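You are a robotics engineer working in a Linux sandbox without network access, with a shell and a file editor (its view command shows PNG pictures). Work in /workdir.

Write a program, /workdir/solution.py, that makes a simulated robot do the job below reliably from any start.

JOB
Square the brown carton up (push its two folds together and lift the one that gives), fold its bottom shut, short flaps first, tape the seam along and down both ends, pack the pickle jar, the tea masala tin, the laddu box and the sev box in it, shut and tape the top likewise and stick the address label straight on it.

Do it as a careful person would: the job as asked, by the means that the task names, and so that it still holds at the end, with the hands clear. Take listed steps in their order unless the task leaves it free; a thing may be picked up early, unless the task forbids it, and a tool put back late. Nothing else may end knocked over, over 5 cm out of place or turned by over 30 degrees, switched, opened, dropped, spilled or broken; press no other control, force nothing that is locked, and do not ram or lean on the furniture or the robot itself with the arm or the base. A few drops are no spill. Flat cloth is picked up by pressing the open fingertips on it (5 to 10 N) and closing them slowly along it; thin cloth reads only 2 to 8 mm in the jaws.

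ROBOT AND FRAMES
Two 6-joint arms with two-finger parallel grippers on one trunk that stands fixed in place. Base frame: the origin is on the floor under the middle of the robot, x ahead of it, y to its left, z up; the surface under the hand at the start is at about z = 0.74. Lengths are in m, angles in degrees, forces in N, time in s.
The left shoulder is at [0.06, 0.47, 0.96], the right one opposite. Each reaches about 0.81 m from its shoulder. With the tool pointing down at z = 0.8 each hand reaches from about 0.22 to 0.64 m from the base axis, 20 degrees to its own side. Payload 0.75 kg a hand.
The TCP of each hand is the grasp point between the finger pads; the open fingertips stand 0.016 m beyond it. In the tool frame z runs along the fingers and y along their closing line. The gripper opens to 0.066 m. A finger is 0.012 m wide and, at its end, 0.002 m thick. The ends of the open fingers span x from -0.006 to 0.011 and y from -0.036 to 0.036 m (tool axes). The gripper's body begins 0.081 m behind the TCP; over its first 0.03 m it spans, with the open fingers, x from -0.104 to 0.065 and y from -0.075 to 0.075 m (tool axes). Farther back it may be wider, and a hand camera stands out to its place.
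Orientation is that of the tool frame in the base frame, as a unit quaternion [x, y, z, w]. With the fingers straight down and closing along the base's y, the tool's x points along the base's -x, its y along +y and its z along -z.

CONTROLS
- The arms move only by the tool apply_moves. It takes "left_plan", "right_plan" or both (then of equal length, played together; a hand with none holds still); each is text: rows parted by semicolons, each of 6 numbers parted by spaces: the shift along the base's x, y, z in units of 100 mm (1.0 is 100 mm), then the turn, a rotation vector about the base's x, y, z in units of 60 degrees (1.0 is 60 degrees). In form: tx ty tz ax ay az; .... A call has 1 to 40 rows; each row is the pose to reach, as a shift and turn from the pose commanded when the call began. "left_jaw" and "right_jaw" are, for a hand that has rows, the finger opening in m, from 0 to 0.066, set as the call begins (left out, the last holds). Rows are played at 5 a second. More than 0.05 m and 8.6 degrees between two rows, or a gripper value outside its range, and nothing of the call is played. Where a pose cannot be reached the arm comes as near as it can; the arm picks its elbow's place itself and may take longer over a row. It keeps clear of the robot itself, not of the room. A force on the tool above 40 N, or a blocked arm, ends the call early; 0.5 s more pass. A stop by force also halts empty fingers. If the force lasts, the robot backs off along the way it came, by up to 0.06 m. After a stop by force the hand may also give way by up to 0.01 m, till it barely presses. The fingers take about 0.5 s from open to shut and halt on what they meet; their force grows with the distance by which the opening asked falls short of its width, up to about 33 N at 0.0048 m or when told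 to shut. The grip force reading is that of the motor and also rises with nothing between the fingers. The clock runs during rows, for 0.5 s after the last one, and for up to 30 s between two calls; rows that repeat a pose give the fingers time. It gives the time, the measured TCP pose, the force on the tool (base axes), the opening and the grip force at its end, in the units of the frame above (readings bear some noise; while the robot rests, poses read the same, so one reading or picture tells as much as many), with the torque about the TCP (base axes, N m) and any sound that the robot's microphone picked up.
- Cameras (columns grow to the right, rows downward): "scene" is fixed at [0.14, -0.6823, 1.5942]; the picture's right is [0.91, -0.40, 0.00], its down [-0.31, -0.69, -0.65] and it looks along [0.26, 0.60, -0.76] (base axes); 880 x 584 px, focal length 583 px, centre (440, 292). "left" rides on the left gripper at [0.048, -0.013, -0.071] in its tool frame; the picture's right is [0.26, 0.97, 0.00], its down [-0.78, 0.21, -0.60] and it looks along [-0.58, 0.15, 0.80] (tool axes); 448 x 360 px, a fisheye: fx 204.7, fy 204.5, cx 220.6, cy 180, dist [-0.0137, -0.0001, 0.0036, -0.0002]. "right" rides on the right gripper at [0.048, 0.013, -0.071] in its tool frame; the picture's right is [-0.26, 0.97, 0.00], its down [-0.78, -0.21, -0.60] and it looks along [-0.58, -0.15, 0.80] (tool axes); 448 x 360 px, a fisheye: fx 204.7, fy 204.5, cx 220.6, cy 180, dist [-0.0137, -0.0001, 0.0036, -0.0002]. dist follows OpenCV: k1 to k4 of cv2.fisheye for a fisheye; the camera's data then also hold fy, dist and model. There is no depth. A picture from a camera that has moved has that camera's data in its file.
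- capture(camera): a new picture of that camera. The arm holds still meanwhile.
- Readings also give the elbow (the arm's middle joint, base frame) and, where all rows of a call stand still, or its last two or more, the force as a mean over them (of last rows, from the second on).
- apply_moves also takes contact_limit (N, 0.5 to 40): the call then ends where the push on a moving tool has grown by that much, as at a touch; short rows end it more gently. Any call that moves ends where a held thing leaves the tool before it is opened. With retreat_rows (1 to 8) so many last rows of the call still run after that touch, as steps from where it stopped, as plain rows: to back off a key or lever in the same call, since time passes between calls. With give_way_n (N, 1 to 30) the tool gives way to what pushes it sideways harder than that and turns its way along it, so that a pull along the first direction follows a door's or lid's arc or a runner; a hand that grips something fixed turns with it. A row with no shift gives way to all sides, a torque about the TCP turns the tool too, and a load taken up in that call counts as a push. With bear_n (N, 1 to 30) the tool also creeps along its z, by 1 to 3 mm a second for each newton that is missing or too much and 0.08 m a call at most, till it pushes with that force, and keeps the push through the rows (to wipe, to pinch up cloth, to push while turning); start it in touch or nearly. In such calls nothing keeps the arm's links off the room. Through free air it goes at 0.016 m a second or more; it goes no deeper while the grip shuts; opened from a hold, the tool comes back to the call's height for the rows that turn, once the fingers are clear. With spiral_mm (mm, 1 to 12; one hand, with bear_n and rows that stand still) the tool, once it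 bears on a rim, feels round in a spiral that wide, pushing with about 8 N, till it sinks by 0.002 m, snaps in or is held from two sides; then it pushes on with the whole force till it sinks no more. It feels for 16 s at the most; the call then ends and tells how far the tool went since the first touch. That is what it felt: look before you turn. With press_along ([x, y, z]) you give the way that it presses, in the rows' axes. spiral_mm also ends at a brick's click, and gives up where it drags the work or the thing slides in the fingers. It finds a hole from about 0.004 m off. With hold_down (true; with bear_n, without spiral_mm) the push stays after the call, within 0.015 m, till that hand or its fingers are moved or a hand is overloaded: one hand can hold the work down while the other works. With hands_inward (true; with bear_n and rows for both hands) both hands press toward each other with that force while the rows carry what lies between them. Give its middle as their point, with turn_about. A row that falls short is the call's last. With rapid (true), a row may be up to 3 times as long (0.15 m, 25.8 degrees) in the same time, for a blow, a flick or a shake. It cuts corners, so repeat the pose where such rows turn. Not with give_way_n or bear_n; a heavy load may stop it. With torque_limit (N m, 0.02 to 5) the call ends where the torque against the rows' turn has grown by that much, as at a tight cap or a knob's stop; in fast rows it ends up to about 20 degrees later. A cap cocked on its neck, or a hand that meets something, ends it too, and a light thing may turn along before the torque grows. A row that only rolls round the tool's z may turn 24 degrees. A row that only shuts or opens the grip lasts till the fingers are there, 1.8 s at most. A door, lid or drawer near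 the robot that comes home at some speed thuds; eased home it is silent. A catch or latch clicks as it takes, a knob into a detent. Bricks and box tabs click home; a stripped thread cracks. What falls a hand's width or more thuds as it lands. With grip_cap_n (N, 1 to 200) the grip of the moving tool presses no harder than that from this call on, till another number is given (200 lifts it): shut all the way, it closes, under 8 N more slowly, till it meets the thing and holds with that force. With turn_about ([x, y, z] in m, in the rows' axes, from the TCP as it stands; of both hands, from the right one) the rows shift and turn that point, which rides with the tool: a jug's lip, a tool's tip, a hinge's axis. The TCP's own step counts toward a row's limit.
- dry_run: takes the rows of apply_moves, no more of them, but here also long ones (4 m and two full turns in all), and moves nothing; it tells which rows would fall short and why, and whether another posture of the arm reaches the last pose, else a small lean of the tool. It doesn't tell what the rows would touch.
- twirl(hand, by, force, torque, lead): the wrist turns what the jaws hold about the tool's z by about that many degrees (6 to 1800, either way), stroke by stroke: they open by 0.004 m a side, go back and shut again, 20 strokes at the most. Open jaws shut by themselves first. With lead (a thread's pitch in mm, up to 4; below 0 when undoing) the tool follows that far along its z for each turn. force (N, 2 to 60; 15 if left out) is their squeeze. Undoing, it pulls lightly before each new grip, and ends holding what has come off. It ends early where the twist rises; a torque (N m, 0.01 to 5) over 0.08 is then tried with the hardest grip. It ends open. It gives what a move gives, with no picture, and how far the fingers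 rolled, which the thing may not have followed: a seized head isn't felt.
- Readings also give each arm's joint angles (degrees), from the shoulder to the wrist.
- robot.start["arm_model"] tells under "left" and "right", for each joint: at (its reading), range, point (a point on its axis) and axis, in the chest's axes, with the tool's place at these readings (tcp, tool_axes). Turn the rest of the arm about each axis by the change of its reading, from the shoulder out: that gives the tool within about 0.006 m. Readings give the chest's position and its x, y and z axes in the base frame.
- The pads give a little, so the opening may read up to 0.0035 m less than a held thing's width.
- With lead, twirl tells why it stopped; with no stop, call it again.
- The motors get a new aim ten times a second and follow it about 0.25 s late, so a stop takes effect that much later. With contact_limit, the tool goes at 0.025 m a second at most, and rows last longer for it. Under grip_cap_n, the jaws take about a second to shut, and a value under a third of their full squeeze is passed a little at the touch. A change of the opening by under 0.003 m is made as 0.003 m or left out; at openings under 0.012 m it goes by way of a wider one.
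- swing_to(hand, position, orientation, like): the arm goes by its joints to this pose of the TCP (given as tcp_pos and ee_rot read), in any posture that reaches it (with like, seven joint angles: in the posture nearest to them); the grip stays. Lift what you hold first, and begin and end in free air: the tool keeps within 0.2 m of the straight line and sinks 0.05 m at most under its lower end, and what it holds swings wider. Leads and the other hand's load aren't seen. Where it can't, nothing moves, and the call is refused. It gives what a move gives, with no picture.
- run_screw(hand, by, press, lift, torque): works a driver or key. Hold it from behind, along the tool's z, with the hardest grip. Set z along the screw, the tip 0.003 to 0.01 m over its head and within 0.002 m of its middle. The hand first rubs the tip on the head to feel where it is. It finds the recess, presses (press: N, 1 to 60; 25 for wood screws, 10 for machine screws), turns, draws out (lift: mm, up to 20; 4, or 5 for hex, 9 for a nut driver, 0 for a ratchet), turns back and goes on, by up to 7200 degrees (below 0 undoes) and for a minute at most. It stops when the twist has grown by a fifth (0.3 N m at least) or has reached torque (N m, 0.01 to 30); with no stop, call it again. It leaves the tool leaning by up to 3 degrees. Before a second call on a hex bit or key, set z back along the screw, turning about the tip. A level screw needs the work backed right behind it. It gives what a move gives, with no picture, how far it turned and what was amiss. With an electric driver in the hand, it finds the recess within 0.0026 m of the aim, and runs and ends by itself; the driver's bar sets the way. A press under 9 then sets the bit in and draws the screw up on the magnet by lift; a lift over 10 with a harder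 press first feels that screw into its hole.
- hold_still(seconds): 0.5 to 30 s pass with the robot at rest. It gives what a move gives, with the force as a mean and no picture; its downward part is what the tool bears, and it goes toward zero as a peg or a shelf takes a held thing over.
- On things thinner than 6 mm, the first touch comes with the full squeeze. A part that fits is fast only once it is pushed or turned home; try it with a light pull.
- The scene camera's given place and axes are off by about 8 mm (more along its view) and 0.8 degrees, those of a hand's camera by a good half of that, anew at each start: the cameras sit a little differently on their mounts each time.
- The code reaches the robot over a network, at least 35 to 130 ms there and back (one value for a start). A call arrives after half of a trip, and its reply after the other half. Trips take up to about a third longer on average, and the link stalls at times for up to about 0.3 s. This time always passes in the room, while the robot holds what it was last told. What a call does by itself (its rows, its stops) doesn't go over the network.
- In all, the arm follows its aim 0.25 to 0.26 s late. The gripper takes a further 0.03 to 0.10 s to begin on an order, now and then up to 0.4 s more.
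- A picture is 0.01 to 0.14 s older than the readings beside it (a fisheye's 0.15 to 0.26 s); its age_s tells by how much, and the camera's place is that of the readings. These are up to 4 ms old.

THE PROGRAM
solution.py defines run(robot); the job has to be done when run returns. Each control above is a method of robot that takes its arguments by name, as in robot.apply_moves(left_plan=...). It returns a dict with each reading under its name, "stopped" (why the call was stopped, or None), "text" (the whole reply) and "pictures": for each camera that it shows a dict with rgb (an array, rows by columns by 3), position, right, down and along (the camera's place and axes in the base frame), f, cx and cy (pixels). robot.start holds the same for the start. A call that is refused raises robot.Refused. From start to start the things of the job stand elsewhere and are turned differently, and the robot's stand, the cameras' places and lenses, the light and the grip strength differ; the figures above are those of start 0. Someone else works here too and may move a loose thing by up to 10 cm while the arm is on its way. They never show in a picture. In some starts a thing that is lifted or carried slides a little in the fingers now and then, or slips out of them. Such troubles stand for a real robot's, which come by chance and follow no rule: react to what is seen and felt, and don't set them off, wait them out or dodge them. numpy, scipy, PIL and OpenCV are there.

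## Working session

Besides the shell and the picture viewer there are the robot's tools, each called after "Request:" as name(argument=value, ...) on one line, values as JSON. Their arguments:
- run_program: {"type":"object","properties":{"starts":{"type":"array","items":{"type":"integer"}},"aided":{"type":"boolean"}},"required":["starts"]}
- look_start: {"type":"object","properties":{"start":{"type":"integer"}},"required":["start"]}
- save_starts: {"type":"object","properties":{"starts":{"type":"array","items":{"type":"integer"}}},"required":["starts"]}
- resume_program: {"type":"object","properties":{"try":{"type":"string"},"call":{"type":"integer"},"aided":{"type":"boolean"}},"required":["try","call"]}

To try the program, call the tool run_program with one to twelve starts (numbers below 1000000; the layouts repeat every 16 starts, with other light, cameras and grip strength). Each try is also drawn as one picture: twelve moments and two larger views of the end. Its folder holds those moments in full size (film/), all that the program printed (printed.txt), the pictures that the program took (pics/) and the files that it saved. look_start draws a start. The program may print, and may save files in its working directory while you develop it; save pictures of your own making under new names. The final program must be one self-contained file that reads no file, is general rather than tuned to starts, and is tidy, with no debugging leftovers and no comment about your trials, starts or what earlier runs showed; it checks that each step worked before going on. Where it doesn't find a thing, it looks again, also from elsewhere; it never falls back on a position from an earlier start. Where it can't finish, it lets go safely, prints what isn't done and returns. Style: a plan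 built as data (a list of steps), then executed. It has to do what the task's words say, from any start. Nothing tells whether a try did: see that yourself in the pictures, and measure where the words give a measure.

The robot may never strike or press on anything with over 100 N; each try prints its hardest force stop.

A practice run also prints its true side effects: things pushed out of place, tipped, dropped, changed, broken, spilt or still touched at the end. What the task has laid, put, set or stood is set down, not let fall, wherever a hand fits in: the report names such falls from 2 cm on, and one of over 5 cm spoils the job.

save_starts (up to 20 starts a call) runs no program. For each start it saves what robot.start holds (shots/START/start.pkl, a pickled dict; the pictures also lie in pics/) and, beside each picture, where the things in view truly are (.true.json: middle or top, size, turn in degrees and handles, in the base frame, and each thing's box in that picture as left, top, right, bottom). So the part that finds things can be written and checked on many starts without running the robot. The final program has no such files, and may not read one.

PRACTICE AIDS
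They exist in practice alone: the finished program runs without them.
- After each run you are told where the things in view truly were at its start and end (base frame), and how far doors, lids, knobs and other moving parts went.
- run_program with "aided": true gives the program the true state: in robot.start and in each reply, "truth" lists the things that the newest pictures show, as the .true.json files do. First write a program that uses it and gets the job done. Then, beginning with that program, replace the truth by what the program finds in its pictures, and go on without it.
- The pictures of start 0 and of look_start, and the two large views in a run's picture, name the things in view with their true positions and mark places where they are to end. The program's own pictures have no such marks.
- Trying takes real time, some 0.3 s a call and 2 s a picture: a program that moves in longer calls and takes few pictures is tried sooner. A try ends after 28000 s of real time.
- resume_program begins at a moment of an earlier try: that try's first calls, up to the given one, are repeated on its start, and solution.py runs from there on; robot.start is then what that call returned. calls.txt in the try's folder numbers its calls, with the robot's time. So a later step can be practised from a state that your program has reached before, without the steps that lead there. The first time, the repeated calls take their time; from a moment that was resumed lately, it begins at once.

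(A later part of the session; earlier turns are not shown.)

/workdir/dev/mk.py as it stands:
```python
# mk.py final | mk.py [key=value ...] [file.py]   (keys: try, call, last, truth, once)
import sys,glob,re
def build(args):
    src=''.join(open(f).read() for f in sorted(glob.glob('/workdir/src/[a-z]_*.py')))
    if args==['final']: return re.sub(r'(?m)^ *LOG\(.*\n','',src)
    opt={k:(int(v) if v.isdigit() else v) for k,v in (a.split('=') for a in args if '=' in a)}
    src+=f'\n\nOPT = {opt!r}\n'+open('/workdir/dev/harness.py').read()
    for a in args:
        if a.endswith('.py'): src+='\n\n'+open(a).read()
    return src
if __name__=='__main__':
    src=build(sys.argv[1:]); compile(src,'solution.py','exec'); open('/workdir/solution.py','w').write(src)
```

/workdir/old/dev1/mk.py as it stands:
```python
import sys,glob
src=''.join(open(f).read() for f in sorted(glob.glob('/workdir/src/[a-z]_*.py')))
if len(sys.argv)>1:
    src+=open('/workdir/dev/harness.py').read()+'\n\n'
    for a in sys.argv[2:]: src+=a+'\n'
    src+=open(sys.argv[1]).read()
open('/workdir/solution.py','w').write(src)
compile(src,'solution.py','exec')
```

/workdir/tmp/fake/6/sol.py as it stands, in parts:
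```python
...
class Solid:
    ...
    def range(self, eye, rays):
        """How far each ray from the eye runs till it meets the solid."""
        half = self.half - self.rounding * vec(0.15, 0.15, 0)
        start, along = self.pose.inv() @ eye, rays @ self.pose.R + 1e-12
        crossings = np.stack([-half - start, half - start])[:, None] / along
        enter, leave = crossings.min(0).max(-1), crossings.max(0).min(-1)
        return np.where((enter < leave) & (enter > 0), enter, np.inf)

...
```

```bash
cd /workdir; ls; ls shots | tr '\n' ' '; echo; wc -l src/*; ls runs | tail -5
```

```text
dev
old
pics
runs
shots
solution.py
src
start0
tmp
0 1 10 11 12 13 14 15 16 17 18 19 2 20 200 201 202 203 204 205 206 207 208 209 21 210 211 212 213 214 215 216 217 218 219 22 23 24 25 26 27 28 29 3 30 31 4 5 6 7 8 9 
   247 src/a_base.py
   111 src/b_arm.py
   302 src/c_rig.py
   157 src/d_sight.py
   134 src/e_flat.py
   136 src/f_carton.py
    86 src/g_things.py
   213 src/h_job.py
   280 src/i_square.py
   189 src/j_carry.py
   145 src/k_flaps.py
   306 src/l_tape.py
   241 src/m_pack.py
    89 src/z_plan.py
  2636 total
088_start85
088_start86
089_start73
090_start73
091_start73
```

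```bash
cd /workdir; cat > /tmp/expo.py << 'EOF'
import numpy as np, glob, os
from PIL import Image
for s in list(range(200,220))+[74,85,67,0]:
    out=[]
    for cam in ('left','right','scene'):
        p=glob.glob(f'shots/{s}/pics/*_{cam}.png') or glob.glob(f'runs/088_start{s}/pics/000_{cam}.png') or glob.glob(f'start0/pics/000_{cam}.png')
        if not p: out.append('-'); continue
        im=np.asarray(Image.open(p[0]).convert('RGB')).astype(float)
        m=im.reshape(-1,3).mean(0)
        out.append(f'{cam[0]} mean {m[0]:3.0f} {m[1]:3.0f} {m[2]:3.0f} blown {(im.min(2)>240).mean():.2f} p99 {np.percentile(im.max(2),99):3.0f}')
    print(s, s%16, ' | '.join(out))
EOF
python3 /tmp/expo.py
```

```text
200 8 l mean 139 144 143 blown 0.03 p99 255 | r mean 115 110 103 blown 0.00 p99 229 | s mean 135 140 138 blown 0.04 p99 255
201 9 l mean 130 126 114 blown 0.00 p99 236 | r mean 107 104  98 blown 0.00 p99 232 | s mean 130 133 129 blown 0.01 p99 248
202 10 l mean 119 124 128 blown 0.00 p99 240 | r mean 140 140 145 blown 0.12 p99 255 | s mean 123 129 138 blown 0.01 p99 254
203 11 l mean 114 118 126 blown 0.01 p99 254 | r mean 103 104 105 blown 0.00 p99 212 | s mean 120 129 138 blown 0.00 p99 246
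204 12 l mean 123 123 114 blown 0.00 p99 239 | r mean 141 133 121 blown 0.05 p99 255 | s mean 162 160 152 blown 0.04 p99 255
205 13 l mean 126 120 119 blown 0.02 p99 255 | r mean 117 111 106 blown 0.00 p99 230 | s mean 157 155 155 blown 0.10 p99 255
206 14 l mean 127 124 118 blown 0.00 p99 245 | r mean 140 131 123 blown 0.06 p99 255 | s mean 158 161 162 blown 0.07 p99 255
207 15 l mean 148 150 151 blown 0.07 p99 255 | r mean 140 133 129 blown 0.08 p99 255 | s mean 155 153 155 blown 0.02 p99 255
208 0 l mean 132 132 133 blown 0.03 p99 255 | r mean 154 150 149 blown 0.15 p99 255 | s mean 151 151 154 blown 0.04 p99 255
209 1 l mean 130 127 125 blown 0.00 p99 247 | r mean 122 112 107 blown 0.00 p99 240 | s mean 144 140 140 blown 0.06 p99 255
210 2 l mean 148 142 134 blown 0.04 p99 255 | r mean 138 129 122 blown 0.06 p99 255 | s mean 128 124 118 blown 0.00 p99 218
211 3 l mean 113 111 107 blown 0.00 p99 237 | r mean 114 108 103 blown 0.00 p99 245 | s mean 149 145 137 blown 0.03 p99 255
212 4 l mean 155 158 154 blown 0.04 p99 251 | r mean 163 153 142 blown 0.11 p99 255 | s mean 133 133 134 blown 0.01 p99 252
213 5 l mean 153 153 147 blown 0.01 p99 254 | r mean 132 127 121 blown 0.02 p99 255 | s mean 149 141 139 blown 0.00 p99 249
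214 6 l mean 132 131 131 blown 0.02 p99 255 | r mean 134 128 124 blown 0.06 p99 255 | s mean 148 151 159 blown 0.04 p99 255
215 7 l mean 125 125 122 blown 0.00 p99 227 | r mean 129 126 123 blown 0.07 p99 255 | s mean 153 156 154 blown 0.04 p99 255
216 8 l mean 142 138 135 blown 0.02 p99 255 | r mean 112 110 109 blown 0.00 p99 241 | s mean 145 150 158 blown 0.06 p99 255
217 9 l mean 139 147 144 blown 0.01 p99 250 | r mean 125 118 109 blown 0.00 p99 243 | s mean 153 156 155 blown 0.01 p99 255
218 10 l mean 128 131 130 blown 0.02 p99 255 | r mean 148 144 139 blown 0.09 p99 255 | s mean 150 149 155 blown 0.04 p99 255
219 11 l mean 117 112 109 blown 0.07 p99 255 | r mean 118 119 118 blown 0.00 p99 255 | s mean 119 119 118 blown 0.13 p99 255
74 10 l mean 163 164 160 blown 0.31 p99 255 | r mean 137 137 135 blown 0.06 p99 255 | s mean 149 153 157 blown 0.05 p99 255
85 5 l mean 156 161 158 blown 0.23 p99 255 | r mean 121 116 106 blown 0.00 p99 209 | s mean 132 128 127 blown 0.04 p99 254
67 3 l mean 103 101  96 blown 0.00 p99 208 | r mean 143 144 134 blown 0.11 p99 255 | s mean 144 144 142 blown 0.06 p99 255
0 0 l mean 141 135 128 blown 0.02 p99 255 | r mean 133 124 115 blown 0.01 p99 255 | s mean 140 143 143 blown 0.02 p99 252
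```

```bash
cd /workdir; python3 dev/mk.py && tail -5 solution.py
```

```text
            if not FAKE and not OPT.get('once'): give_up(job, trouble, index)
            return
    if not FAKE: pickle.dump(_plain(dict(job=job, index=index + 1)), open(f'state_{robot.n}.pkl', 'wb'))
    LOG(f'== END [{robot.n}] sim {robot.last["time_s"]:.0f} real {time.time() - t0:.0f}')
    if 'after' in globals(): after(job)
```

Request:
run_program(starts=[74,208,202,212,207,219,205,211,213,217,209,214], aided=true)

```text
start 74: the program ran to its end; ended at 1045 s after 437 calls; force stops 0; side effects: none; picture: runs/093_start74/film.png
truly, at the start (base frame, m): brown carton middle [0.39, -0.073, 0.742], turned -72.0 degrees; pickle jar middle [0.533, 0.308, 0.78], turned -97.0 degrees; brown carton inside top [0.35, -0.086, 0.813], turned -72.0 degrees; tea masala tin middle [0.507, 0.215, 0.779], turned -111.0 degrees; laddu box middle [0.433, 0.335, 0.764], turned -102.0 degrees; sev box middle [0.408, 0.242, 0.766], turned -102.0 degrees; address label middle [0.412, -0.55, 0.815], turned -108.0 degrees; brown carton back bottom flap middle [0.355, -0.232, 0.751], turned to 0.0 degrees (shut 90.0, open 0.0); brown carton front bottom flap middle [0.311, -0.099, 0.742], turned to 0.0 degrees (shut 90.0, open 0.0); brown carton left wall middle [0.38, -0.04, 0.748], turned to 2.0 degrees (shut 90.0, open 0.0); brown carton left bottom flap middle [0.304, -0.065, 0.748], turned to 0.0 degrees (shut 90.0, open 0.0); brown carton left top flap middle [0.455, -0.015, 0.748], turned to 0.0 degrees (shut 90.0, open 0.0); brown carton back wall middle [0.434, -0.206, 0.751], turned to 178.0 degrees (shut 90.0, open 0.0); brown carton right bottom flap middle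 [0.369, -0.264, 0.744], turned to -0.0 degrees (shut 90.0, open 0.0); yellow tray middle [0.467, 0.276, 0.746], turned -105.0 degrees; brown carton front top flap middle [0.47, -0.047, 0.742], turned to 0.0 degrees (shut 90.0, open 0.0)
truly, at the end (base frame, m): brown carton middle [0.4, -0.074, 0.79], turned -36.0 degrees; address label middle [0.377, -0.123, 0.84], turned 56.0 degrees; red tape gun middle [0.416, -0.388, 0.769], turned -7.0 degrees; label feeder middle [0.436, -0.557, 0.777], turned -108.0 degrees; brown carton back top flap middle [0.338, -0.163, 0.838], turned to 90.1 degrees (shut 90.0, open 0.0); brown carton right top flap middle [0.416, -0.175, 0.834], turned to 89.9 degrees (shut 90.0, open 0.0); brown carton back wall middle [0.317, -0.192, 0.79], turned to 90.7 degrees (shut 90.0, open 0.0); yellow tray middle [0.467, 0.276, 0.746], turned -105.0 degrees; brown carton right wall middle [0.445, -0.195, 0.79], turned to 89.3 degrees (shut 90.0, open 0.0); brown carton front top flap middle [0.379, -0.103, 0.838], turned to 90.3 degrees (shut 90.0, open 0.0); brown carton left top flap middle [0.301, -0.091, 0.834], turned to 89.9 degrees (shut 90.0, open 0.0); brown carton left wall middle [0.271, -0.071, 0.79], turned to 89.3 degrees (shut 90.0, open 0.0)
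truly, parts that move: brown carton back bottom flap turns from 90 (shut) to 0 (open) degrees: 0 at the start, -1.1 to 90.3 on the way, 90 at the end; brown carton front bottom flap turns from 90 (shut) to 0 (open) degrees: 0 at the start, -1.1 to 90.3 on the way, 90 at the end; brown carton left wall turns from 90 (shut) to 0 (open) degrees: 2 at the start, 2 to 133.4 on the way, 89.3 at the end; brown carton left bottom flap turns from 90 (shut) to 0 (open) degrees: 0 at the start, -0.5 to 124.5 on the way, 89.7 at the end; brown carton left top flap turns from 90 (shut) to 0 (open) degrees: 0 at the start, -82.1 to 101 on the way, 89.9 at the end; brown carton back wall turns from 90 (shut) to 0 (open) degrees: 178 at the start, 46.6 to 178 on the way, 90.7 at the end; brown carton right bottom flap turns from 90 (shut) to 0 (open) degrees: -0 at the start, -1.7 to 130 on the way, 89.7 at the end; brown carton front top flap turns from 90 (shut) to 0 (open) degrees: 0 at the start, -82.7 to 90.3 on the way, 90.3 at the end

start 208: the program ran to its end; ended at 1057 s after 444 calls; force stops 0; side effects: none; picture: runs/093_start208/film.png
truly, at the start (base frame, m): pickle jar middle [0.554, 0.392, 0.78], turned -71.0 degrees; brown carton inside top [0.425, -0.029, 0.813], turned -79.0 degrees; tea masala tin middle [0.573, 0.298, 0.779], turned -85.0 degrees; laddu box middle [0.453, 0.372, 0.764], turned -76.0 degrees; sev box middle [0.472, 0.278, 0.766], turned -76.0 degrees; address label middle [0.427, -0.499, 0.815], turned -95.0 degrees; brown carton left bottom flap middle [0.381, -0.002, 0.748], turned to 0.0 degrees (shut 90.0, open 0.0); brown carton front bottom flap middle [0.384, -0.037, 0.742], turned to 0.0 degrees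 (shut 90.0, open 0.0); brown carton back bottom flap middle [0.411, -0.174, 0.751], turned to 0.0 degrees (shut 90.0, open 0.0); brown carton left wall middle [0.46, 0.013, 0.748], turned to 2.0 degrees (shut 90.0, open 0.0); brown carton right bottom flap middle [0.421, -0.208, 0.744], turned to -0.0 degrees (shut 90.0, open 0.0); brown carton back wall middle [0.493, -0.158, 0.751], turned to 178.0 degrees (shut 90.0, open 0.0); brown carton left top flap middle [0.538, 0.029, 0.748], turned to 0.0 degrees (shut 90.0, open 0.0); yellow tray middle [0.51, 0.334, 0.746], turned -79.0 degrees; brown carton front top flap middle [0.549, -0.005, 0.742], turned to 0.0 degrees (shut 90.0, open 0.0); brown carton back top flap middle [0.575, -0.142, 0.751], turned to 0.0 degrees (shut 90.0, open 0.0)
truly, at the end (base frame, m): brown carton middle [0.451, -0.107, 0.79], turned -40.0 degrees; address label middle [0.394, -0.182, 0.84], turned 51.0 degrees; label feeder middle [0.453, -0.501, 0.777], turned -95.0 degrees; brown carton back top flap middle [0.382, -0.191, 0.838], turned to 90.2 degrees (shut 90.0, open 0.0); brown carton back wall middle [0.359, -0.218, 0.79], turned to 90.1 degrees (shut 90.0, open 0.0); red tape gun middle [0.495, -0.333, 0.769], turned 1.0 degrees; yellow tray middle [0.51, 0.334, 0.746], turned -79.0 degrees; brown carton front top flap middle [0.428, -0.135, 0.838], turned to 90.2 degrees (shut 90.0, open 0.0); brown carton left top flap middle [0.35, -0.117, 0.834], turned to 89.9 degrees (shut 90.0, open 0.0); brown carton left wall middle [0.323, -0.095, 0.79], turned to 89.9 degrees (shut 90.0, open 0.0)
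truly, parts that move: brown carton left bottom flap turns from 90 (shut) to 0 (open) degrees: 0 at the start, -1.4 to 125.6 on the way, 89.7 at the end; brown carton front bottom flap turns from 90 (shut) to 0 (open) degrees: 0 at the start, -2.4 to 90.3 on the way, 90 at the end; brown carton back bottom flap turns from 90 (shut) to 0 (open) degrees: 0 at the start, -1.5 to 90.3 on the way, 90 at the end; brown carton left wall turns from 90 (shut) to 0 (open) degrees: 2 at the start, 2 to 135 on the way, 89.9 at the end; brown carton right bottom flap turns from 90 (shut) to 0 (open) degrees: -0 at the start, -1.2 to 122.7 on the way, 89.7 at the end; brown carton back wall turns from 90 (shut) to 0 (open) degrees: 178 at the start, 45 to 178 on the way, 90.1 at the end; brown carton left top flap turns from 90 (shut) to 0 (open) degrees: 0 at the start, -88.4 to 102.7 on the way, 89.9 at the end; brown carton front top flap turns from 90 (shut) to 0 (open) degrees: 0 at the start, -84 to 90.3 on the way, 90.2 at the end

start 202: the program ran to its end; ended at 1124 s after 463 calls; force stops 1, the hardest at 46 N; side effects: none; picture: runs/093_start202/film.png
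truly, at the start (base frame, m): brown carton middle [0.39, -0.073, 0.742], turned -72.0 degrees; pickle jar middle [0.533, 0.308, 0.78], turned -97.0 degrees; brown carton inside top [0.35, -0.086, 0.813], turned -72.0 degrees; tea masala tin middle [0.507, 0.215, 0.779], turned -111.0 degrees; laddu box middle [0.433, 0.335, 0.764], turned -102.0 degrees; sev box middle [0.408, 0.242, 0.766], turned -102.0 degrees; address label middle [0.412, -0.55, 0.815], turned -108.0 degrees; yellow tray middle [0.467, 0.276, 0.746], turned -105.0 degrees; brown carton back bottom flap middle [0.355, -0.232, 0.751], turned to 0.0 degrees (shut 90.0, open 0.0); brown carton front bottom flap middle [0.311, -0.099, 0.742], turned to 0.0 degrees (shut 90.0, open 0.0); brown carton left bottom flap middle [0.304, -0.065, 0.748], turned to 0.0 degrees (shut 90.0, open 0.0); brown carton back wall middle [0.434, -0.206, 0.751], turned to 178.0 degrees (shut 90.0, open 0.0); brown carton left wall middle [0.38, -0.04, 0.748], turned to 2.0 degrees (shut 90.0, open 0.0); brown carton right bottom flap middle [0.369, -0.264, 0.744], turned to -0.0 degrees (shut 90.0, open 0.0); brown carton left top flap middle [0.455, -0.015, 0.748], turned to 0.0 degrees (shut 90.0, open 0.0); brown carton back top flap middle [0.514, -0.18, 0.751], turned to 0.0 degrees (shut 90.0, open 0.0)
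truly, at the end (base frame, m): brown carton middle [0.399, -0.071, 0.79], turned -37.0 degrees; address label middle [0.373, -0.116, 0.84], turned 53.0 degrees; red tape gun middle [0.422, -0.394, 0.769], turned -11.0 degrees; label feeder middle [0.437, -0.558, 0.777], turned -108.0 degrees; brown carton back top flap middle [0.336, -0.159, 0.838], turned to 90.1 degrees (shut 90.0, open 0.0); brown carton right top flap middle [0.414, -0.172, 0.834], turned to 89.9 degrees (shut 90.0, open 0.0); brown carton back wall middle [0.314, -0.187, 0.79], turned to 90.7 degrees (shut 90.0, open 0.0); yellow tray middle [0.467, 0.276, 0.746], turned -105.0 degrees; brown carton right wall middle [0.442, -0.193, 0.79], turned to 89.3 degrees (shut 90.0, open 0.0); brown carton front top flap middle [0.378, -0.1, 0.838], turned to 90.3 degrees (shut 90.0, open 0.0); brown carton left top flap middle [0.3, -0.086, 0.834], turned to 89.9 degrees (shut 90.0, open 0.0); brown carton left wall middle [0.271, -0.065, 0.79], turned to 89.3 degrees (shut 90.0, open 0.0)
truly, parts that move: brown carton back bottom flap turns from 90 (shut) to 0 (open) degrees: 0 at the start, -16.3 to 90.3 on the way, 90 at the end; brown carton front bottom flap turns from 90 (shut) to 0 (open) degrees: 0 at the start, -11.3 to 90.3 on the way, 90 at the end; brown carton left bottom flap turns from 90 (shut) to 0 (open) degrees: 0 at the start, -0.3 to 104.2 on the way, 89.7 at the end; brown carton back wall turns from 90 (shut) to 0 (open) degrees: 178 at the start, 46.8 to 178 on the way, 90.7 at the end; brown carton left wall turns from 90 (shut) to 0 (open) degrees: 2 at the start, 2 to 133.2 on the way, 89.3 at the end; brown carton right bottom flap turns from 90 (shut) to 0 (open) degrees: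 -0 at the start, -1.6 to 126.9 on the way, 89.7 at the end; brown carton left top flap turns from 90 (shut) to 0 (open) degrees: 0 at the start, -87.1 to 101.1 on the way, 89.9 at the end; brown carton back top flap turns from 90 (shut) to 0 (open) degrees: 0 at the start, -80.8 to 90.3 on the way, 90.1 at the end

start 212: the program ran to its end; ended at 1258 s after 511 calls; force stops 0; side effects: none; picture: runs/093_start212/film.png
truly, at the start (base frame, m): brown carton middle [0.367, 0.077, 0.742], turned -79.0 degrees; pickle jar middle [0.462, 0.375, 0.78], turned -164.0 degrees; brown carton inside top [0.326, 0.069, 0.813], turned -79.0 degrees; tea masala tin middle [0.367, 0.362, 0.779], turned -178.0 degrees; laddu box middle [0.449, 0.477, 0.764], turned -169.0 degrees; sev box middle [0.354, 0.464, 0.766], turned -169.0 degrees; address label middle [0.388, -0.401, 0.815], turned -85.0 degrees; brown carton back wall middle [0.393, -0.061, 0.751], turned to 178.0 degrees (shut 90.0, open 0.0); brown carton back bottom flap middle [0.31, -0.076, 0.751], turned to 0.0 degrees (shut 90.0, open 0.0); brown carton right wall middle [0.399, -0.096, 0.744], turned to 2.0 degrees (shut 90.0, open 0.0); brown carton right bottom flap middle [0.321, -0.11, 0.744], turned to -0.0 degrees (shut 90.0, open 0.0); brown carton back top flap middle [0.475, -0.045, 0.751], turned to 0.0 degrees (shut 90.0, open 0.0); brown carton front bottom flap middle [0.285, 0.061, 0.742], turned to 0.0 degrees (shut 90.0, open 0.0); brown carton right top flap middle [0.478, -0.081, 0.744], turned to -0.0 degrees (shut 90.0, open 0.0); brown carton left wall middle [0.361, 0.111, 0.748], turned to 2.0 degrees (shut 90.0, open 0.0); brown carton left bottom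 flap middle [0.282, 0.097, 0.748], turned to 0.0 degrees (shut 90.0, open 0.0)
truly, at the end (base frame, m): brown carton middle [0.441, -0.006, 0.79], turned -20.0 degrees; address label middle [0.416, -0.093, 0.84], turned -108.0 degrees; label feeder middle [0.413, -0.398, 0.777], turned -84.0 degrees; yellow tray middle [0.407, 0.423, 0.746], turned -172.0 degrees; red tape gun middle [0.414, -0.247, 0.769], turned -2.0 degrees; brown carton back wall middle [0.392, -0.141, 0.79], turned to 90.7 degrees (shut 90.0, open 0.0); brown carton back top flap middle [0.405, -0.108, 0.838], turned to 89.9 degrees (shut 90.0, open 0.0); folded yellow t-shirt middle [0.434, -0.709, 0.77], turned -89.0 degrees; folded yellow t-shirt middle [0.437, -0.705, 0.75], turned -91.0 degrees; brown carton right top flap middle [0.483, -0.099, 0.834], turned to 89.9 degrees (shut 90.0, open 0.0); brown carton left top flap middle [0.35, -0.048, 0.834], turned to 89.9 degrees (shut 90.0, open 0.0); brown carton right wall middle [0.517, -0.111, 0.79], turned to 89.3 degrees (shut 90.0, open 0.0); brown carton front top flap middle [0.428, -0.039, 0.838], turned to 90.2 degrees (shut 90.0, open 0.0)
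truly, parts that move: brown carton back wall turns from 90 (shut) to 0 (open) degrees: 178 at the start, 46.1 to 178 on the way, 90.7 at the end; brown carton back bottom flap turns from 90 (shut) to 0 (open) degrees: 0 at the start, -1.3 to 90.3 on the way, 90 at the end; brown carton right wall turns from 90 (shut) to 0 (open) degrees: 2 at the start, 2 to 133.9 on the way, 89.3 at the end; brown carton right bottom flap turns from 90 (shut) to 0 (open) degrees: -0 at the start, -2.4 to 125.9 on the way, 89.7 at the end; brown carton back top flap turns from 90 (shut) to 0 (open) degrees: 0 at the start, -74.3 to 90.3 on the way, 89.9 at the end; brown carton front bottom flap turns from 90 (shut) to 0 (open) degrees: 0 at the start, -2.7 to 90.3 on the way, 90 at the end; brown carton right top flap turns from 90 (shut) to 0 (open) degrees: -0 at the start, -91.8 to 130.3 on the way, 89.9 at the end; brown carton left wall turns from 90 (shut) to 0 (open) degrees: 2 at the start, 2 to 133.9 on the way, 89.3 at the end

start 207: the program ran to its end; ended at 1043 s after 428 calls; force stops 0; side effects: none; picture: runs/093_start207/film.png
truly, at the start (base frame, m): pickle jar middle [0.413, 0.255, 0.78], turned 124.0 degrees; brown carton inside top [0.372, -0.007, 0.813], turned -90.0 degrees; tea masala tin middle [0.37, 0.341, 0.779], turned 110.0 degrees; laddu box middle [0.505, 0.3, 0.764], turned 119.0 degrees; sev box middle [0.463, 0.387, 0.766], turned 119.0 degrees; address label middle [0.39, -0.503, 0.815], turned -88.0 degrees; brown carton back bottom flap middle [0.331, -0.148, 0.751], turned to 0.0 degrees (shut 90.0, open 0.0); brown carton front bottom flap middle [0.331, -0.008, 0.742], turned to 0.0 degrees (shut 90.0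, open 0.0); brown carton left bottom flap middle [0.334, 0.027, 0.748], turned to 0.0 degrees (shut 90.0, open 0.0); brown carton back wall middle [0.415, -0.147, 0.751], turned to 178.0 degrees (shut 90.0, open 0.0); brown carton left wall middle [0.414, 0.028, 0.748], turned to 2.0 degrees (shut 90.0, open 0.0); brown carton back top flap middle [0.499, -0.147, 0.751], turned to 0.0 degrees (shut 90.0, open 0.0); brown carton front top flap middle [0.498, -0.007, 0.742], turned to 0.0 degrees (shut 90.0, open 0.0); brown carton left top flap middle [0.494, 0.028, 0.748], turned to 0.0 degrees (shut 90.0, open 0.0); red tape gun middle [0.437, -0.324, 0.769], turned 1.0 degrees; leaflet middle [0.735, -0.084, 0.873], turned -98.0 degrees
truly, at the end (base frame, m): brown carton middle [0.406, -0.069, 0.79], turned -35.0 degrees; address label middle [0.353, -0.14, 0.84], turned 53.0 degrees; label feeder middle [0.416, -0.502, 0.777], turned -88.0 degrees; red tape gun middle [0.442, -0.327, 0.769], turned -5.0 degrees; yellow tray middle [0.441, 0.322, 0.746], turned 116.0 degrees; brown carton back top flap middle [0.342, -0.156, 0.838], turned to 90.0 degrees (shut 90.0, open 0.0); brown carton right top flap middle [0.422, -0.167, 0.834], turned to 89.9 degrees (shut 90.0, open 0.0); brown carton back wall middle [0.322, -0.185, 0.79], turned to 89.2 degrees (shut 90.0, open 0.0); brown carton right wall middle [0.451, -0.188, 0.79], turned to 90.8 degrees (shut 90.0, open 0.0); brown carton front top flap middle [0.385, -0.098, 0.838], turned to 90.2 degrees (shut 90.0, open 0.0); brown carton left top flap middle [0.305, -0.087, 0.834], turned to 89.9 degrees (shut 90.0, open 0.0); brown carton left wall middle [0.276, -0.066, 0.79], turned to 90.8 degrees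 (shut 90.0, open 0.0)
truly, parts that move: brown carton back bottom flap turns from 90 (shut) to 0 (open) degrees: 0 at the start, 0 to 90.3 on the way, 90 at the end; brown carton front bottom flap turns from 90 (shut) to 0 (open) degrees: 0 at the start, -1.2 to 90.3 on the way, 90 at the end; brown carton left bottom flap turns from 90 (shut) to 0 (open) degrees: 0 at the start, -0.3 to 132.1 on the way, 89.7 at the end; brown carton back wall turns from 90 (shut) to 0 (open) degrees: 178 at the start, 45 to 178 on the way, 89.2 at the end; brown carton left wall turns from 90 (shut) to 0 (open) degrees: 2 at the start, 2 to 135 on the way, 90.8 at the end; brown carton back top flap turns from 90 (shut) to 0 (open) degrees: 0 at the start, -78.3 to 90.3 on the way, 90 at the end; brown carton front top flap turns from 90 (shut) to 0 (open) degrees: 0 at the start, -82.7 to 90.3 on the way, 90.2 at the end; brown carton left top flap turns from 90 (shut) to 0 (open) degrees: 0 at the start, -81.7 to 101.1 on the way, 89.9 at the end

start 219: the program ran to its end; ended at 1044 s after 420 calls; force stops 0; side effects: none; picture: runs/093_start219/film.png
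truly, at the start (base frame, m): brown carton middle [0.462, -0.07, 0.742], turned -82.0 degrees; pickle jar middle [0.337, 0.314, 0.78], turned 38.0 degrees; brown carton inside top [0.42, -0.076, 0.813], turned -82.0 degrees; tea masala tin middle [0.421, 0.362, 0.779], turned 24.0 degrees; laddu box middle [0.388, 0.225, 0.764], turned 33.0 degrees; sev box middle [0.472, 0.272, 0.766], turned 33.0 degrees; address label middle [0.421, -0.551, 0.815], turned -90.0 degrees; brown carton back bottom flap middle [0.399, -0.22, 0.751], turned to 0.0 degrees (shut 90.0, open 0.0); brown carton front bottom flap middle [0.379, -0.082, 0.742], turned to 0.0 degrees (shut 90.0, open 0.0); brown carton left bottom flap middle [0.378, -0.046, 0.748], turned to 0.0 degrees (shut 90.0, open 0.0); brown carton back wall middle [0.482, -0.208, 0.751], turned to 178.0 degrees (shut 90.0, open 0.0); brown carton left wall middle [0.457, -0.035, 0.748], turned to 2.0 degrees (shut 90.0, open 0.0); brown carton back top flap middle [0.565, -0.196, 0.751], turned to 0.0 degrees (shut 90.0, open 0.0); brown carton left top flap middle [0.536, -0.024, 0.748], turned to 0.0 degrees (shut 90.0, open 0.0); brown carton front top flap middle [0.545, -0.058, 0.742], turned to 0.0 degrees (shut 90.0, open 0.0); red tape gun middle [0.476, -0.39, 0.769], turned 6.0 degrees
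truly, at the end (base frame, m): brown carton middle [0.415, -0.066, 0.79], turned -36.0 degrees; address label middle [0.386, -0.106, 0.84], turned 54.0 degrees; label feeder middle [0.446, -0.552, 0.777], turned -91.0 degrees; red tape gun middle [0.483, -0.387, 0.769], turned -1.0 degrees; brown carton back top flap middle [0.352, -0.154, 0.838], turned to 90.0 degrees (shut 90.0, open 0.0); brown carton right top flap middle [0.431, -0.166, 0.834], turned to 90.0 degrees (shut 90.0, open 0.0); yellow tray middle [0.406, 0.29, 0.746], turned 30.0 degrees; brown carton back wall middle [0.331, -0.183, 0.79], turned to 89.9 degrees (shut 90.0, open 0.0); brown carton right wall middle [0.46, -0.187, 0.79], turned to 90.1 degrees (shut 90.0, open 0.0); brown carton front top flap middle [0.395, -0.095, 0.838], turned to 90.3 degrees (shut 90.0, open 0.0); brown carton left top flap middle [0.315, -0.083, 0.834], turned to 89.9 degrees (shut 90.0, open 0.0); brown carton left wall middle [0.287, -0.062, 0.79], turned to 90.1 degrees (shut 90.0, open 0.0)
truly, parts that move: brown carton back bottom flap turns from 90 (shut) to 0 (open) degrees: 0 at the start, -1.2 to 90.3 on the way, 90 at the end; brown carton front bottom flap turns from 90 (shut) to 0 (open) degrees: 0 at the start, -1.9 to 90.3 on the way, 90 at the end; brown carton left bottom flap turns from 90 (shut) to 0 (open) degrees: 0 at the start, -3.5 to 122.3 on the way, 89.7 at the end; brown carton back wall turns from 90 (shut) to 0 (open) degrees: 178 at the start, 48 to 178 on the way, 89.9 at the end; brown carton left wall turns from 90 (shut) to 0 (open) degrees: 2 at the start, 2 to 132 on the way, 90.1 at the end; brown carton back top flap turns from 90 (shut) to 0 (open) degrees: 0 at the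 start, -74 to 90.3 on the way, 90 at the end; brown carton left top flap turns from 90 (shut) to 0 (open) degrees: 0 at the start, -81.3 to 101.2 on the way, 89.9 at the end; brown carton front top flap turns from 90 (shut) to 0 (open) degrees: 0 at the start, -78.3 to 90.3 on the way, 90.3 at the end

start 205: the program ran to its end; ended at 1049 s after 442 calls; force stops 0; side effects: none; picture: runs/093_start205/film.png
truly, at the start (base frame, m): brown carton middle [0.37, -0.014, 0.742], turned -75.0 degrees; pickle jar middle [0.524, 0.267, 0.78], turned -152.0 degrees; brown carton inside top [0.329, -0.025, 0.813], turned -75.0 degrees; tea masala tin middle [0.434, 0.234, 0.779], turned -166.0 degrees; laddu box middle [0.489, 0.364, 0.764], turned -157.0 degrees; sev box middle [0.399, 0.331, 0.766], turned -157.0 degrees; address label middle [0.402, -0.495, 0.815], turned -94.0 degrees; brown carton front bottom flap middle [0.289, -0.036, 0.742], turned to 0.0 degrees (shut 90.0, open 0.0); brown carton left wall middle [0.361, 0.02, 0.748], turned to 2.0 degrees (shut 90.0, open 0.0); brown carton left bottom flap middle [0.284, -0.001, 0.748], turned to 0.0 degrees (shut 90.0, open 0.0); brown carton back wall middle [0.406, -0.15, 0.751], turned to 178.0 degrees (shut 90.0, open 0.0); brown carton back bottom flap middle [0.325, -0.171, 0.751], turned to 0.0 degrees (shut 90.0, open 0.0); brown carton front top flap middle [0.451, 0.007, 0.742], turned to 0.0 degrees (shut 90.0, open 0.0); brown carton left top flap middle [0.438, 0.04, 0.748], turned to 0.0 degrees (shut 90.0, open 0.0); brown carton back top flap middle [0.487, -0.128, 0.751], turned to 0.0 degrees (shut 90.0, open 0.0); red tape gun middle [0.417, -0.345,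 0.769], turned -4.0 degrees
truly, at the end (base frame, m): brown carton middle [0.403, -0.07, 0.79], turned -36.0 degrees; address label middle [0.37, -0.112, 0.841], turned 52.0 degrees; label feeder middle [0.428, -0.497, 0.777], turned -94.0 degrees; red tape gun middle [0.42, -0.35, 0.769], turned -11.0 degrees; brown carton back top flap middle [0.338, -0.156, 0.838], turned to 89.9 degrees (shut 90.0, open 0.0); brown carton right top flap middle [0.417, -0.169, 0.834], turned to 89.9 degrees (shut 90.0, open 0.0); brown carton back wall middle [0.316, -0.185, 0.79], turned to 89.4 degrees (shut 90.0, open 0.0); yellow tray middle [0.46, 0.302, 0.746], turned -160.0 degrees; brown carton right wall middle [0.446, -0.191, 0.79], turned to 90.6 degrees (shut 90.0, open 0.0); brown carton front top flap middle [0.382, -0.099, 0.838], turned to 90.3 degrees (shut 90.0, open 0.0); brown carton left top flap middle [0.302, -0.085, 0.834], turned to 89.9 degrees (shut 90.0, open 0.0); brown carton left wall middle [0.274, -0.064, 0.79], turned to 90.6 degrees (shut 90.0, open 0.0)
truly, parts that move: brown carton front bottom flap turns from 90 (shut) to 0 (open) degrees: 0 at the start, -1.5 to 90.3 on the way, 90 at the end; brown carton left wall turns from 90 (shut) to 0 (open) degrees: 2 at the start, 2 to 134.6 on the way, 90.6 at the end; brown carton left bottom flap turns from 90 (shut) to 0 (open) degrees: 0 at the start, -0.3 to 131.8 on the way, 89.7 at the end; brown carton back wall turns from 90 (shut) to 0 (open) degrees: 178 at the start, 45.4 to 178 on the way, 89.4 at the end; brown carton back bottom flap turns from 90 (shut) to 0 (open) degrees: 0 at the start, -1.8 to 90.3 on the way, 90 at the end; brown carton front top flap turns from 90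 (shut) to 0 (open) degrees: 0 at the start, -79.3 to 90.3 on the way, 90.3 at the end; brown carton left top flap turns from 90 (shut) to 0 (open) degrees: 0 at the start, -82.3 to 101.3 on the way, 89.9 at the end; brown carton back top flap turns from 90 (shut) to 0 (open) degrees: 0 at the start, -73.9 to 90.3 on the way, 89.9 at the end

start 211: the program ran to its end; ended at 1226 s after 505 calls; force stops 0; side effects: none; picture: runs/093_start211/film.png
truly, at the start (base frame, m): pickle jar middle [0.368, 0.274, 0.78], turned 53.0 degrees; brown carton inside top [0.382, -0.01, 0.813], turned -90.0 degrees; tea masala tin middle [0.436, 0.341, 0.779], turned 39.0 degrees; laddu box middle [0.44, 0.2, 0.764], turned 48.0 degrees; sev box middle [0.509, 0.268, 0.766], turned 48.0 degrees; address label middle [0.393, -0.495, 0.815], turned -90.0 degrees; brown carton left bottom flap middle [0.345, 0.025, 0.748], turned to 0.0 degrees (shut 90.0, open 0.0); brown carton left wall middle [0.424, 0.025, 0.748], turned to 2.0 degrees (shut 90.0, open 0.0); brown carton front bottom flap middle [0.341, -0.01, 0.742], turned to 0.0 degrees (shut 90.0, open 0.0); yellow tray middle [0.441, 0.268, 0.746], turned 45.0 degrees; brown carton back bottom flap middle [0.341, -0.15, 0.751], turned to 0.0 degrees (shut 90.0, open 0.0); brown carton left top flap middle [0.504, 0.025, 0.748], turned to 0.0 degrees (shut 90.0, open 0.0); brown carton right bottom flap middle [0.345, -0.185, 0.744], turned to -0.0 degrees (shut 90.0, open 0.0); brown carton front top flap middle [0.508, -0.01, 0.742], turned to 0.0 degrees (shut 90.0, open 0.0); brown carton back wall middle [0.425, -0.15, 0.751], turned to 178.0 degrees (shut 90.0, open 0.0); brown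 carton right wall middle [0.425, -0.185, 0.744], turned to 2.0 degrees (shut 90.0, open 0.0)
truly, at the end (base frame, m): brown carton middle [0.396, -0.074, 0.79], turned -36.0 degrees; address label middle [0.347, -0.152, 0.841], turned 51.0 degrees; label feeder middle [0.419, -0.495, 0.777], turned -90.0 degrees; red tape gun middle [0.474, -0.354, 0.769], turned -21.0 degrees; brown carton back top flap middle [0.333, -0.161, 0.838], turned to 89.8 degrees (shut 90.0, open 0.0); brown carton right top flap middle [0.412, -0.174, 0.834], turned to 89.9 degrees (shut 90.0, open 0.0); brown carton back wall middle [0.312, -0.19, 0.79], turned to 90.3 degrees (shut 90.0, open 0.0); brown carton right wall middle [0.44, -0.195, 0.79], turned to 89.7 degrees (shut 90.0, open 0.0); yellow tray middle [0.441, 0.268, 0.746], turned 45.0 degrees; brown carton front top flap middle [0.375, -0.103, 0.838], turned to 90.2 degrees (shut 90.0, open 0.0); brown carton left top flap middle [0.296, -0.09, 0.834], turned to 89.9 degrees (shut 90.0, open 0.0); brown carton left wall middle [0.267, -0.069, 0.79], turned to 89.7 degrees (shut 90.0, open 0.0)
truly, parts that move: brown carton left bottom flap turns from 90 (shut) to 0 (open) degrees: 0 at the start, -0.1 to 131.5 on the way, 89.7 at the end; brown carton left wall turns from 90 (shut) to 0 (open) degrees: 2 at the start, 2 to 135 on the way, 89.7 at the end; brown carton front bottom flap turns from 90 (shut) to 0 (open) degrees: 0 at the start, -1.8 to 90.3 on the way, 90 at the end; brown carton back bottom flap turns from 90 (shut) to 0 (open) degrees: 0 at the start, -1.2 to 90.3 on the way, 90 at the end; brown carton left top flap turns from 90 (shut) to 0 (open) degrees: 0 at the start, -84.2 to 101.2 on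 the way, 89.9 at the end; brown carton right bottom flap turns from 90 (shut) to 0 (open) degrees: -0 at the start, -1.4 to 126.3 on the way, 89.7 at the end; brown carton front top flap turns from 90 (shut) to 0 (open) degrees: 0 at the start, -79.2 to 90.3 on the way, 90.2 at the end; brown carton back wall turns from 90 (shut) to 0 (open) degrees: 178 at the start, 45 to 178 on the way, 90.3 at the end

start 213: the program ran to its end; ended at 1209 s after 495 calls; force stops 0; side effects: none; picture: runs/093_start213/film.png
truly, at the start (base frame, m): brown carton middle [0.406, 0.037, 0.742], turned -87.0 degrees; pickle jar middle [0.531, 0.226, 0.78], turned 168.0 degrees; brown carton inside top [0.364, 0.035, 0.813], turned -87.0 degrees; tea masala tin middle [0.441, 0.259, 0.779], turned 154.0 degrees; laddu box middle [0.567, 0.323, 0.764], turned 163.0 degrees; sev box middle [0.476, 0.356, 0.766], turned 163.0 degrees; address label middle [0.383, -0.458, 0.815], turned -84.0 degrees; brown carton back bottom flap middle [0.33, -0.107, 0.751], turned to 0.0 degrees (shut 90.0, open 0.0); brown carton front bottom flap middle [0.323, 0.033, 0.742], turned to 0.0 degrees (shut 90.0, open 0.0); brown carton left bottom flap middle [0.325, 0.068, 0.748], turned to 0.0 degrees (shut 90.0, open 0.0); brown carton back wall middle [0.414, -0.102, 0.751], turned to 178.0 degrees (shut 90.0, open 0.0); brown carton left wall middle [0.404, 0.073, 0.748], turned to 2.0 degrees (shut 90.0, open 0.0); yellow tray middle [0.505, 0.294, 0.746], turned 160.0 degrees; brown carton back top flap middle [0.498, -0.098, 0.751], turned to 0.0 degrees (shut 90.0, open 0.0); brown carton left top flap middle [0.484, 0.077, 0.748], turned to 0.0 degrees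 (shut 90.0, open 0.0); brown carton front top flap middle [0.49, 0.042, 0.742], turned to 0.0 degrees (shut 90.0, open 0.0)
truly, at the end (base frame, m): brown carton middle [0.43, -0.03, 0.79], turned -34.0 degrees; address label middle [0.401, -0.077, 0.84], turned -125.0 degrees; label feeder middle [0.41, -0.455, 0.777], turned -84.0 degrees; red tape gun middle [0.45, -0.285, 0.769], turned -7.0 degrees; brown carton back top flap middle [0.371, -0.12, 0.838], turned to 90.0 degrees (shut 90.0, open 0.0); brown carton back wall middle [0.351, -0.15, 0.79], turned to 90.7 degrees (shut 90.0, open 0.0); yellow tray middle [0.505, 0.294, 0.746], turned 160.0 degrees; brown carton right top flap middle [0.449, -0.13, 0.834], turned to 89.9 degrees (shut 90.0, open 0.0); brown carton right wall middle [0.479, -0.15, 0.79], turned to 89.3 degrees (shut 90.0, open 0.0); brown carton front top flap middle [0.41, -0.06, 0.838], turned to 90.3 degrees (shut 90.0, open 0.0); brown carton left top flap middle [0.332, -0.05, 0.834], turned to 89.9 degrees (shut 90.0, open 0.0); folded yellow t-shirt middle [0.484, -0.759, 0.77], turned -89.0 degrees
truly, parts that move: brown carton back bottom flap turns from 90 (shut) to 0 (open) degrees: 0 at the start, -1.2 to 90.3 on the way, 90 at the end; brown carton front bottom flap turns from 90 (shut) to 0 (open) degrees: 0 at the start, -2.4 to 90.3 on the way, 90 at the end; brown carton left bottom flap turns from 90 (shut) to 0 (open) degrees: 0 at the start, -0.4 to 125.5 on the way, 89.7 at the end; brown carton back wall turns from 90 (shut) to 0 (open) degrees: 178 at the start, 45 to 178 on the way, 90.7 at the end; brown carton left wall turns from 90 (shut) to 0 (open) degrees: 2 at the start, 2 to 135 on the way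, 89.3 at the end; brown carton back top flap turns from 90 (shut) to 0 (open) degrees: 0 at the start, -81.3 to 90.3 on the way, 90 at the end; brown carton left top flap turns from 90 (shut) to 0 (open) degrees: 0 at the start, -85.4 to 102.2 on the way, 89.9 at the end; brown carton front top flap turns from 90 (shut) to 0 (open) degrees: 0 at the start, -87.5 to 90.3 on the way, 90.3 at the end

start 217: the program ran to its end; ended at 1011 s after 430 calls; force stops 0; side effects: none; picture: runs/093_start217/film.png
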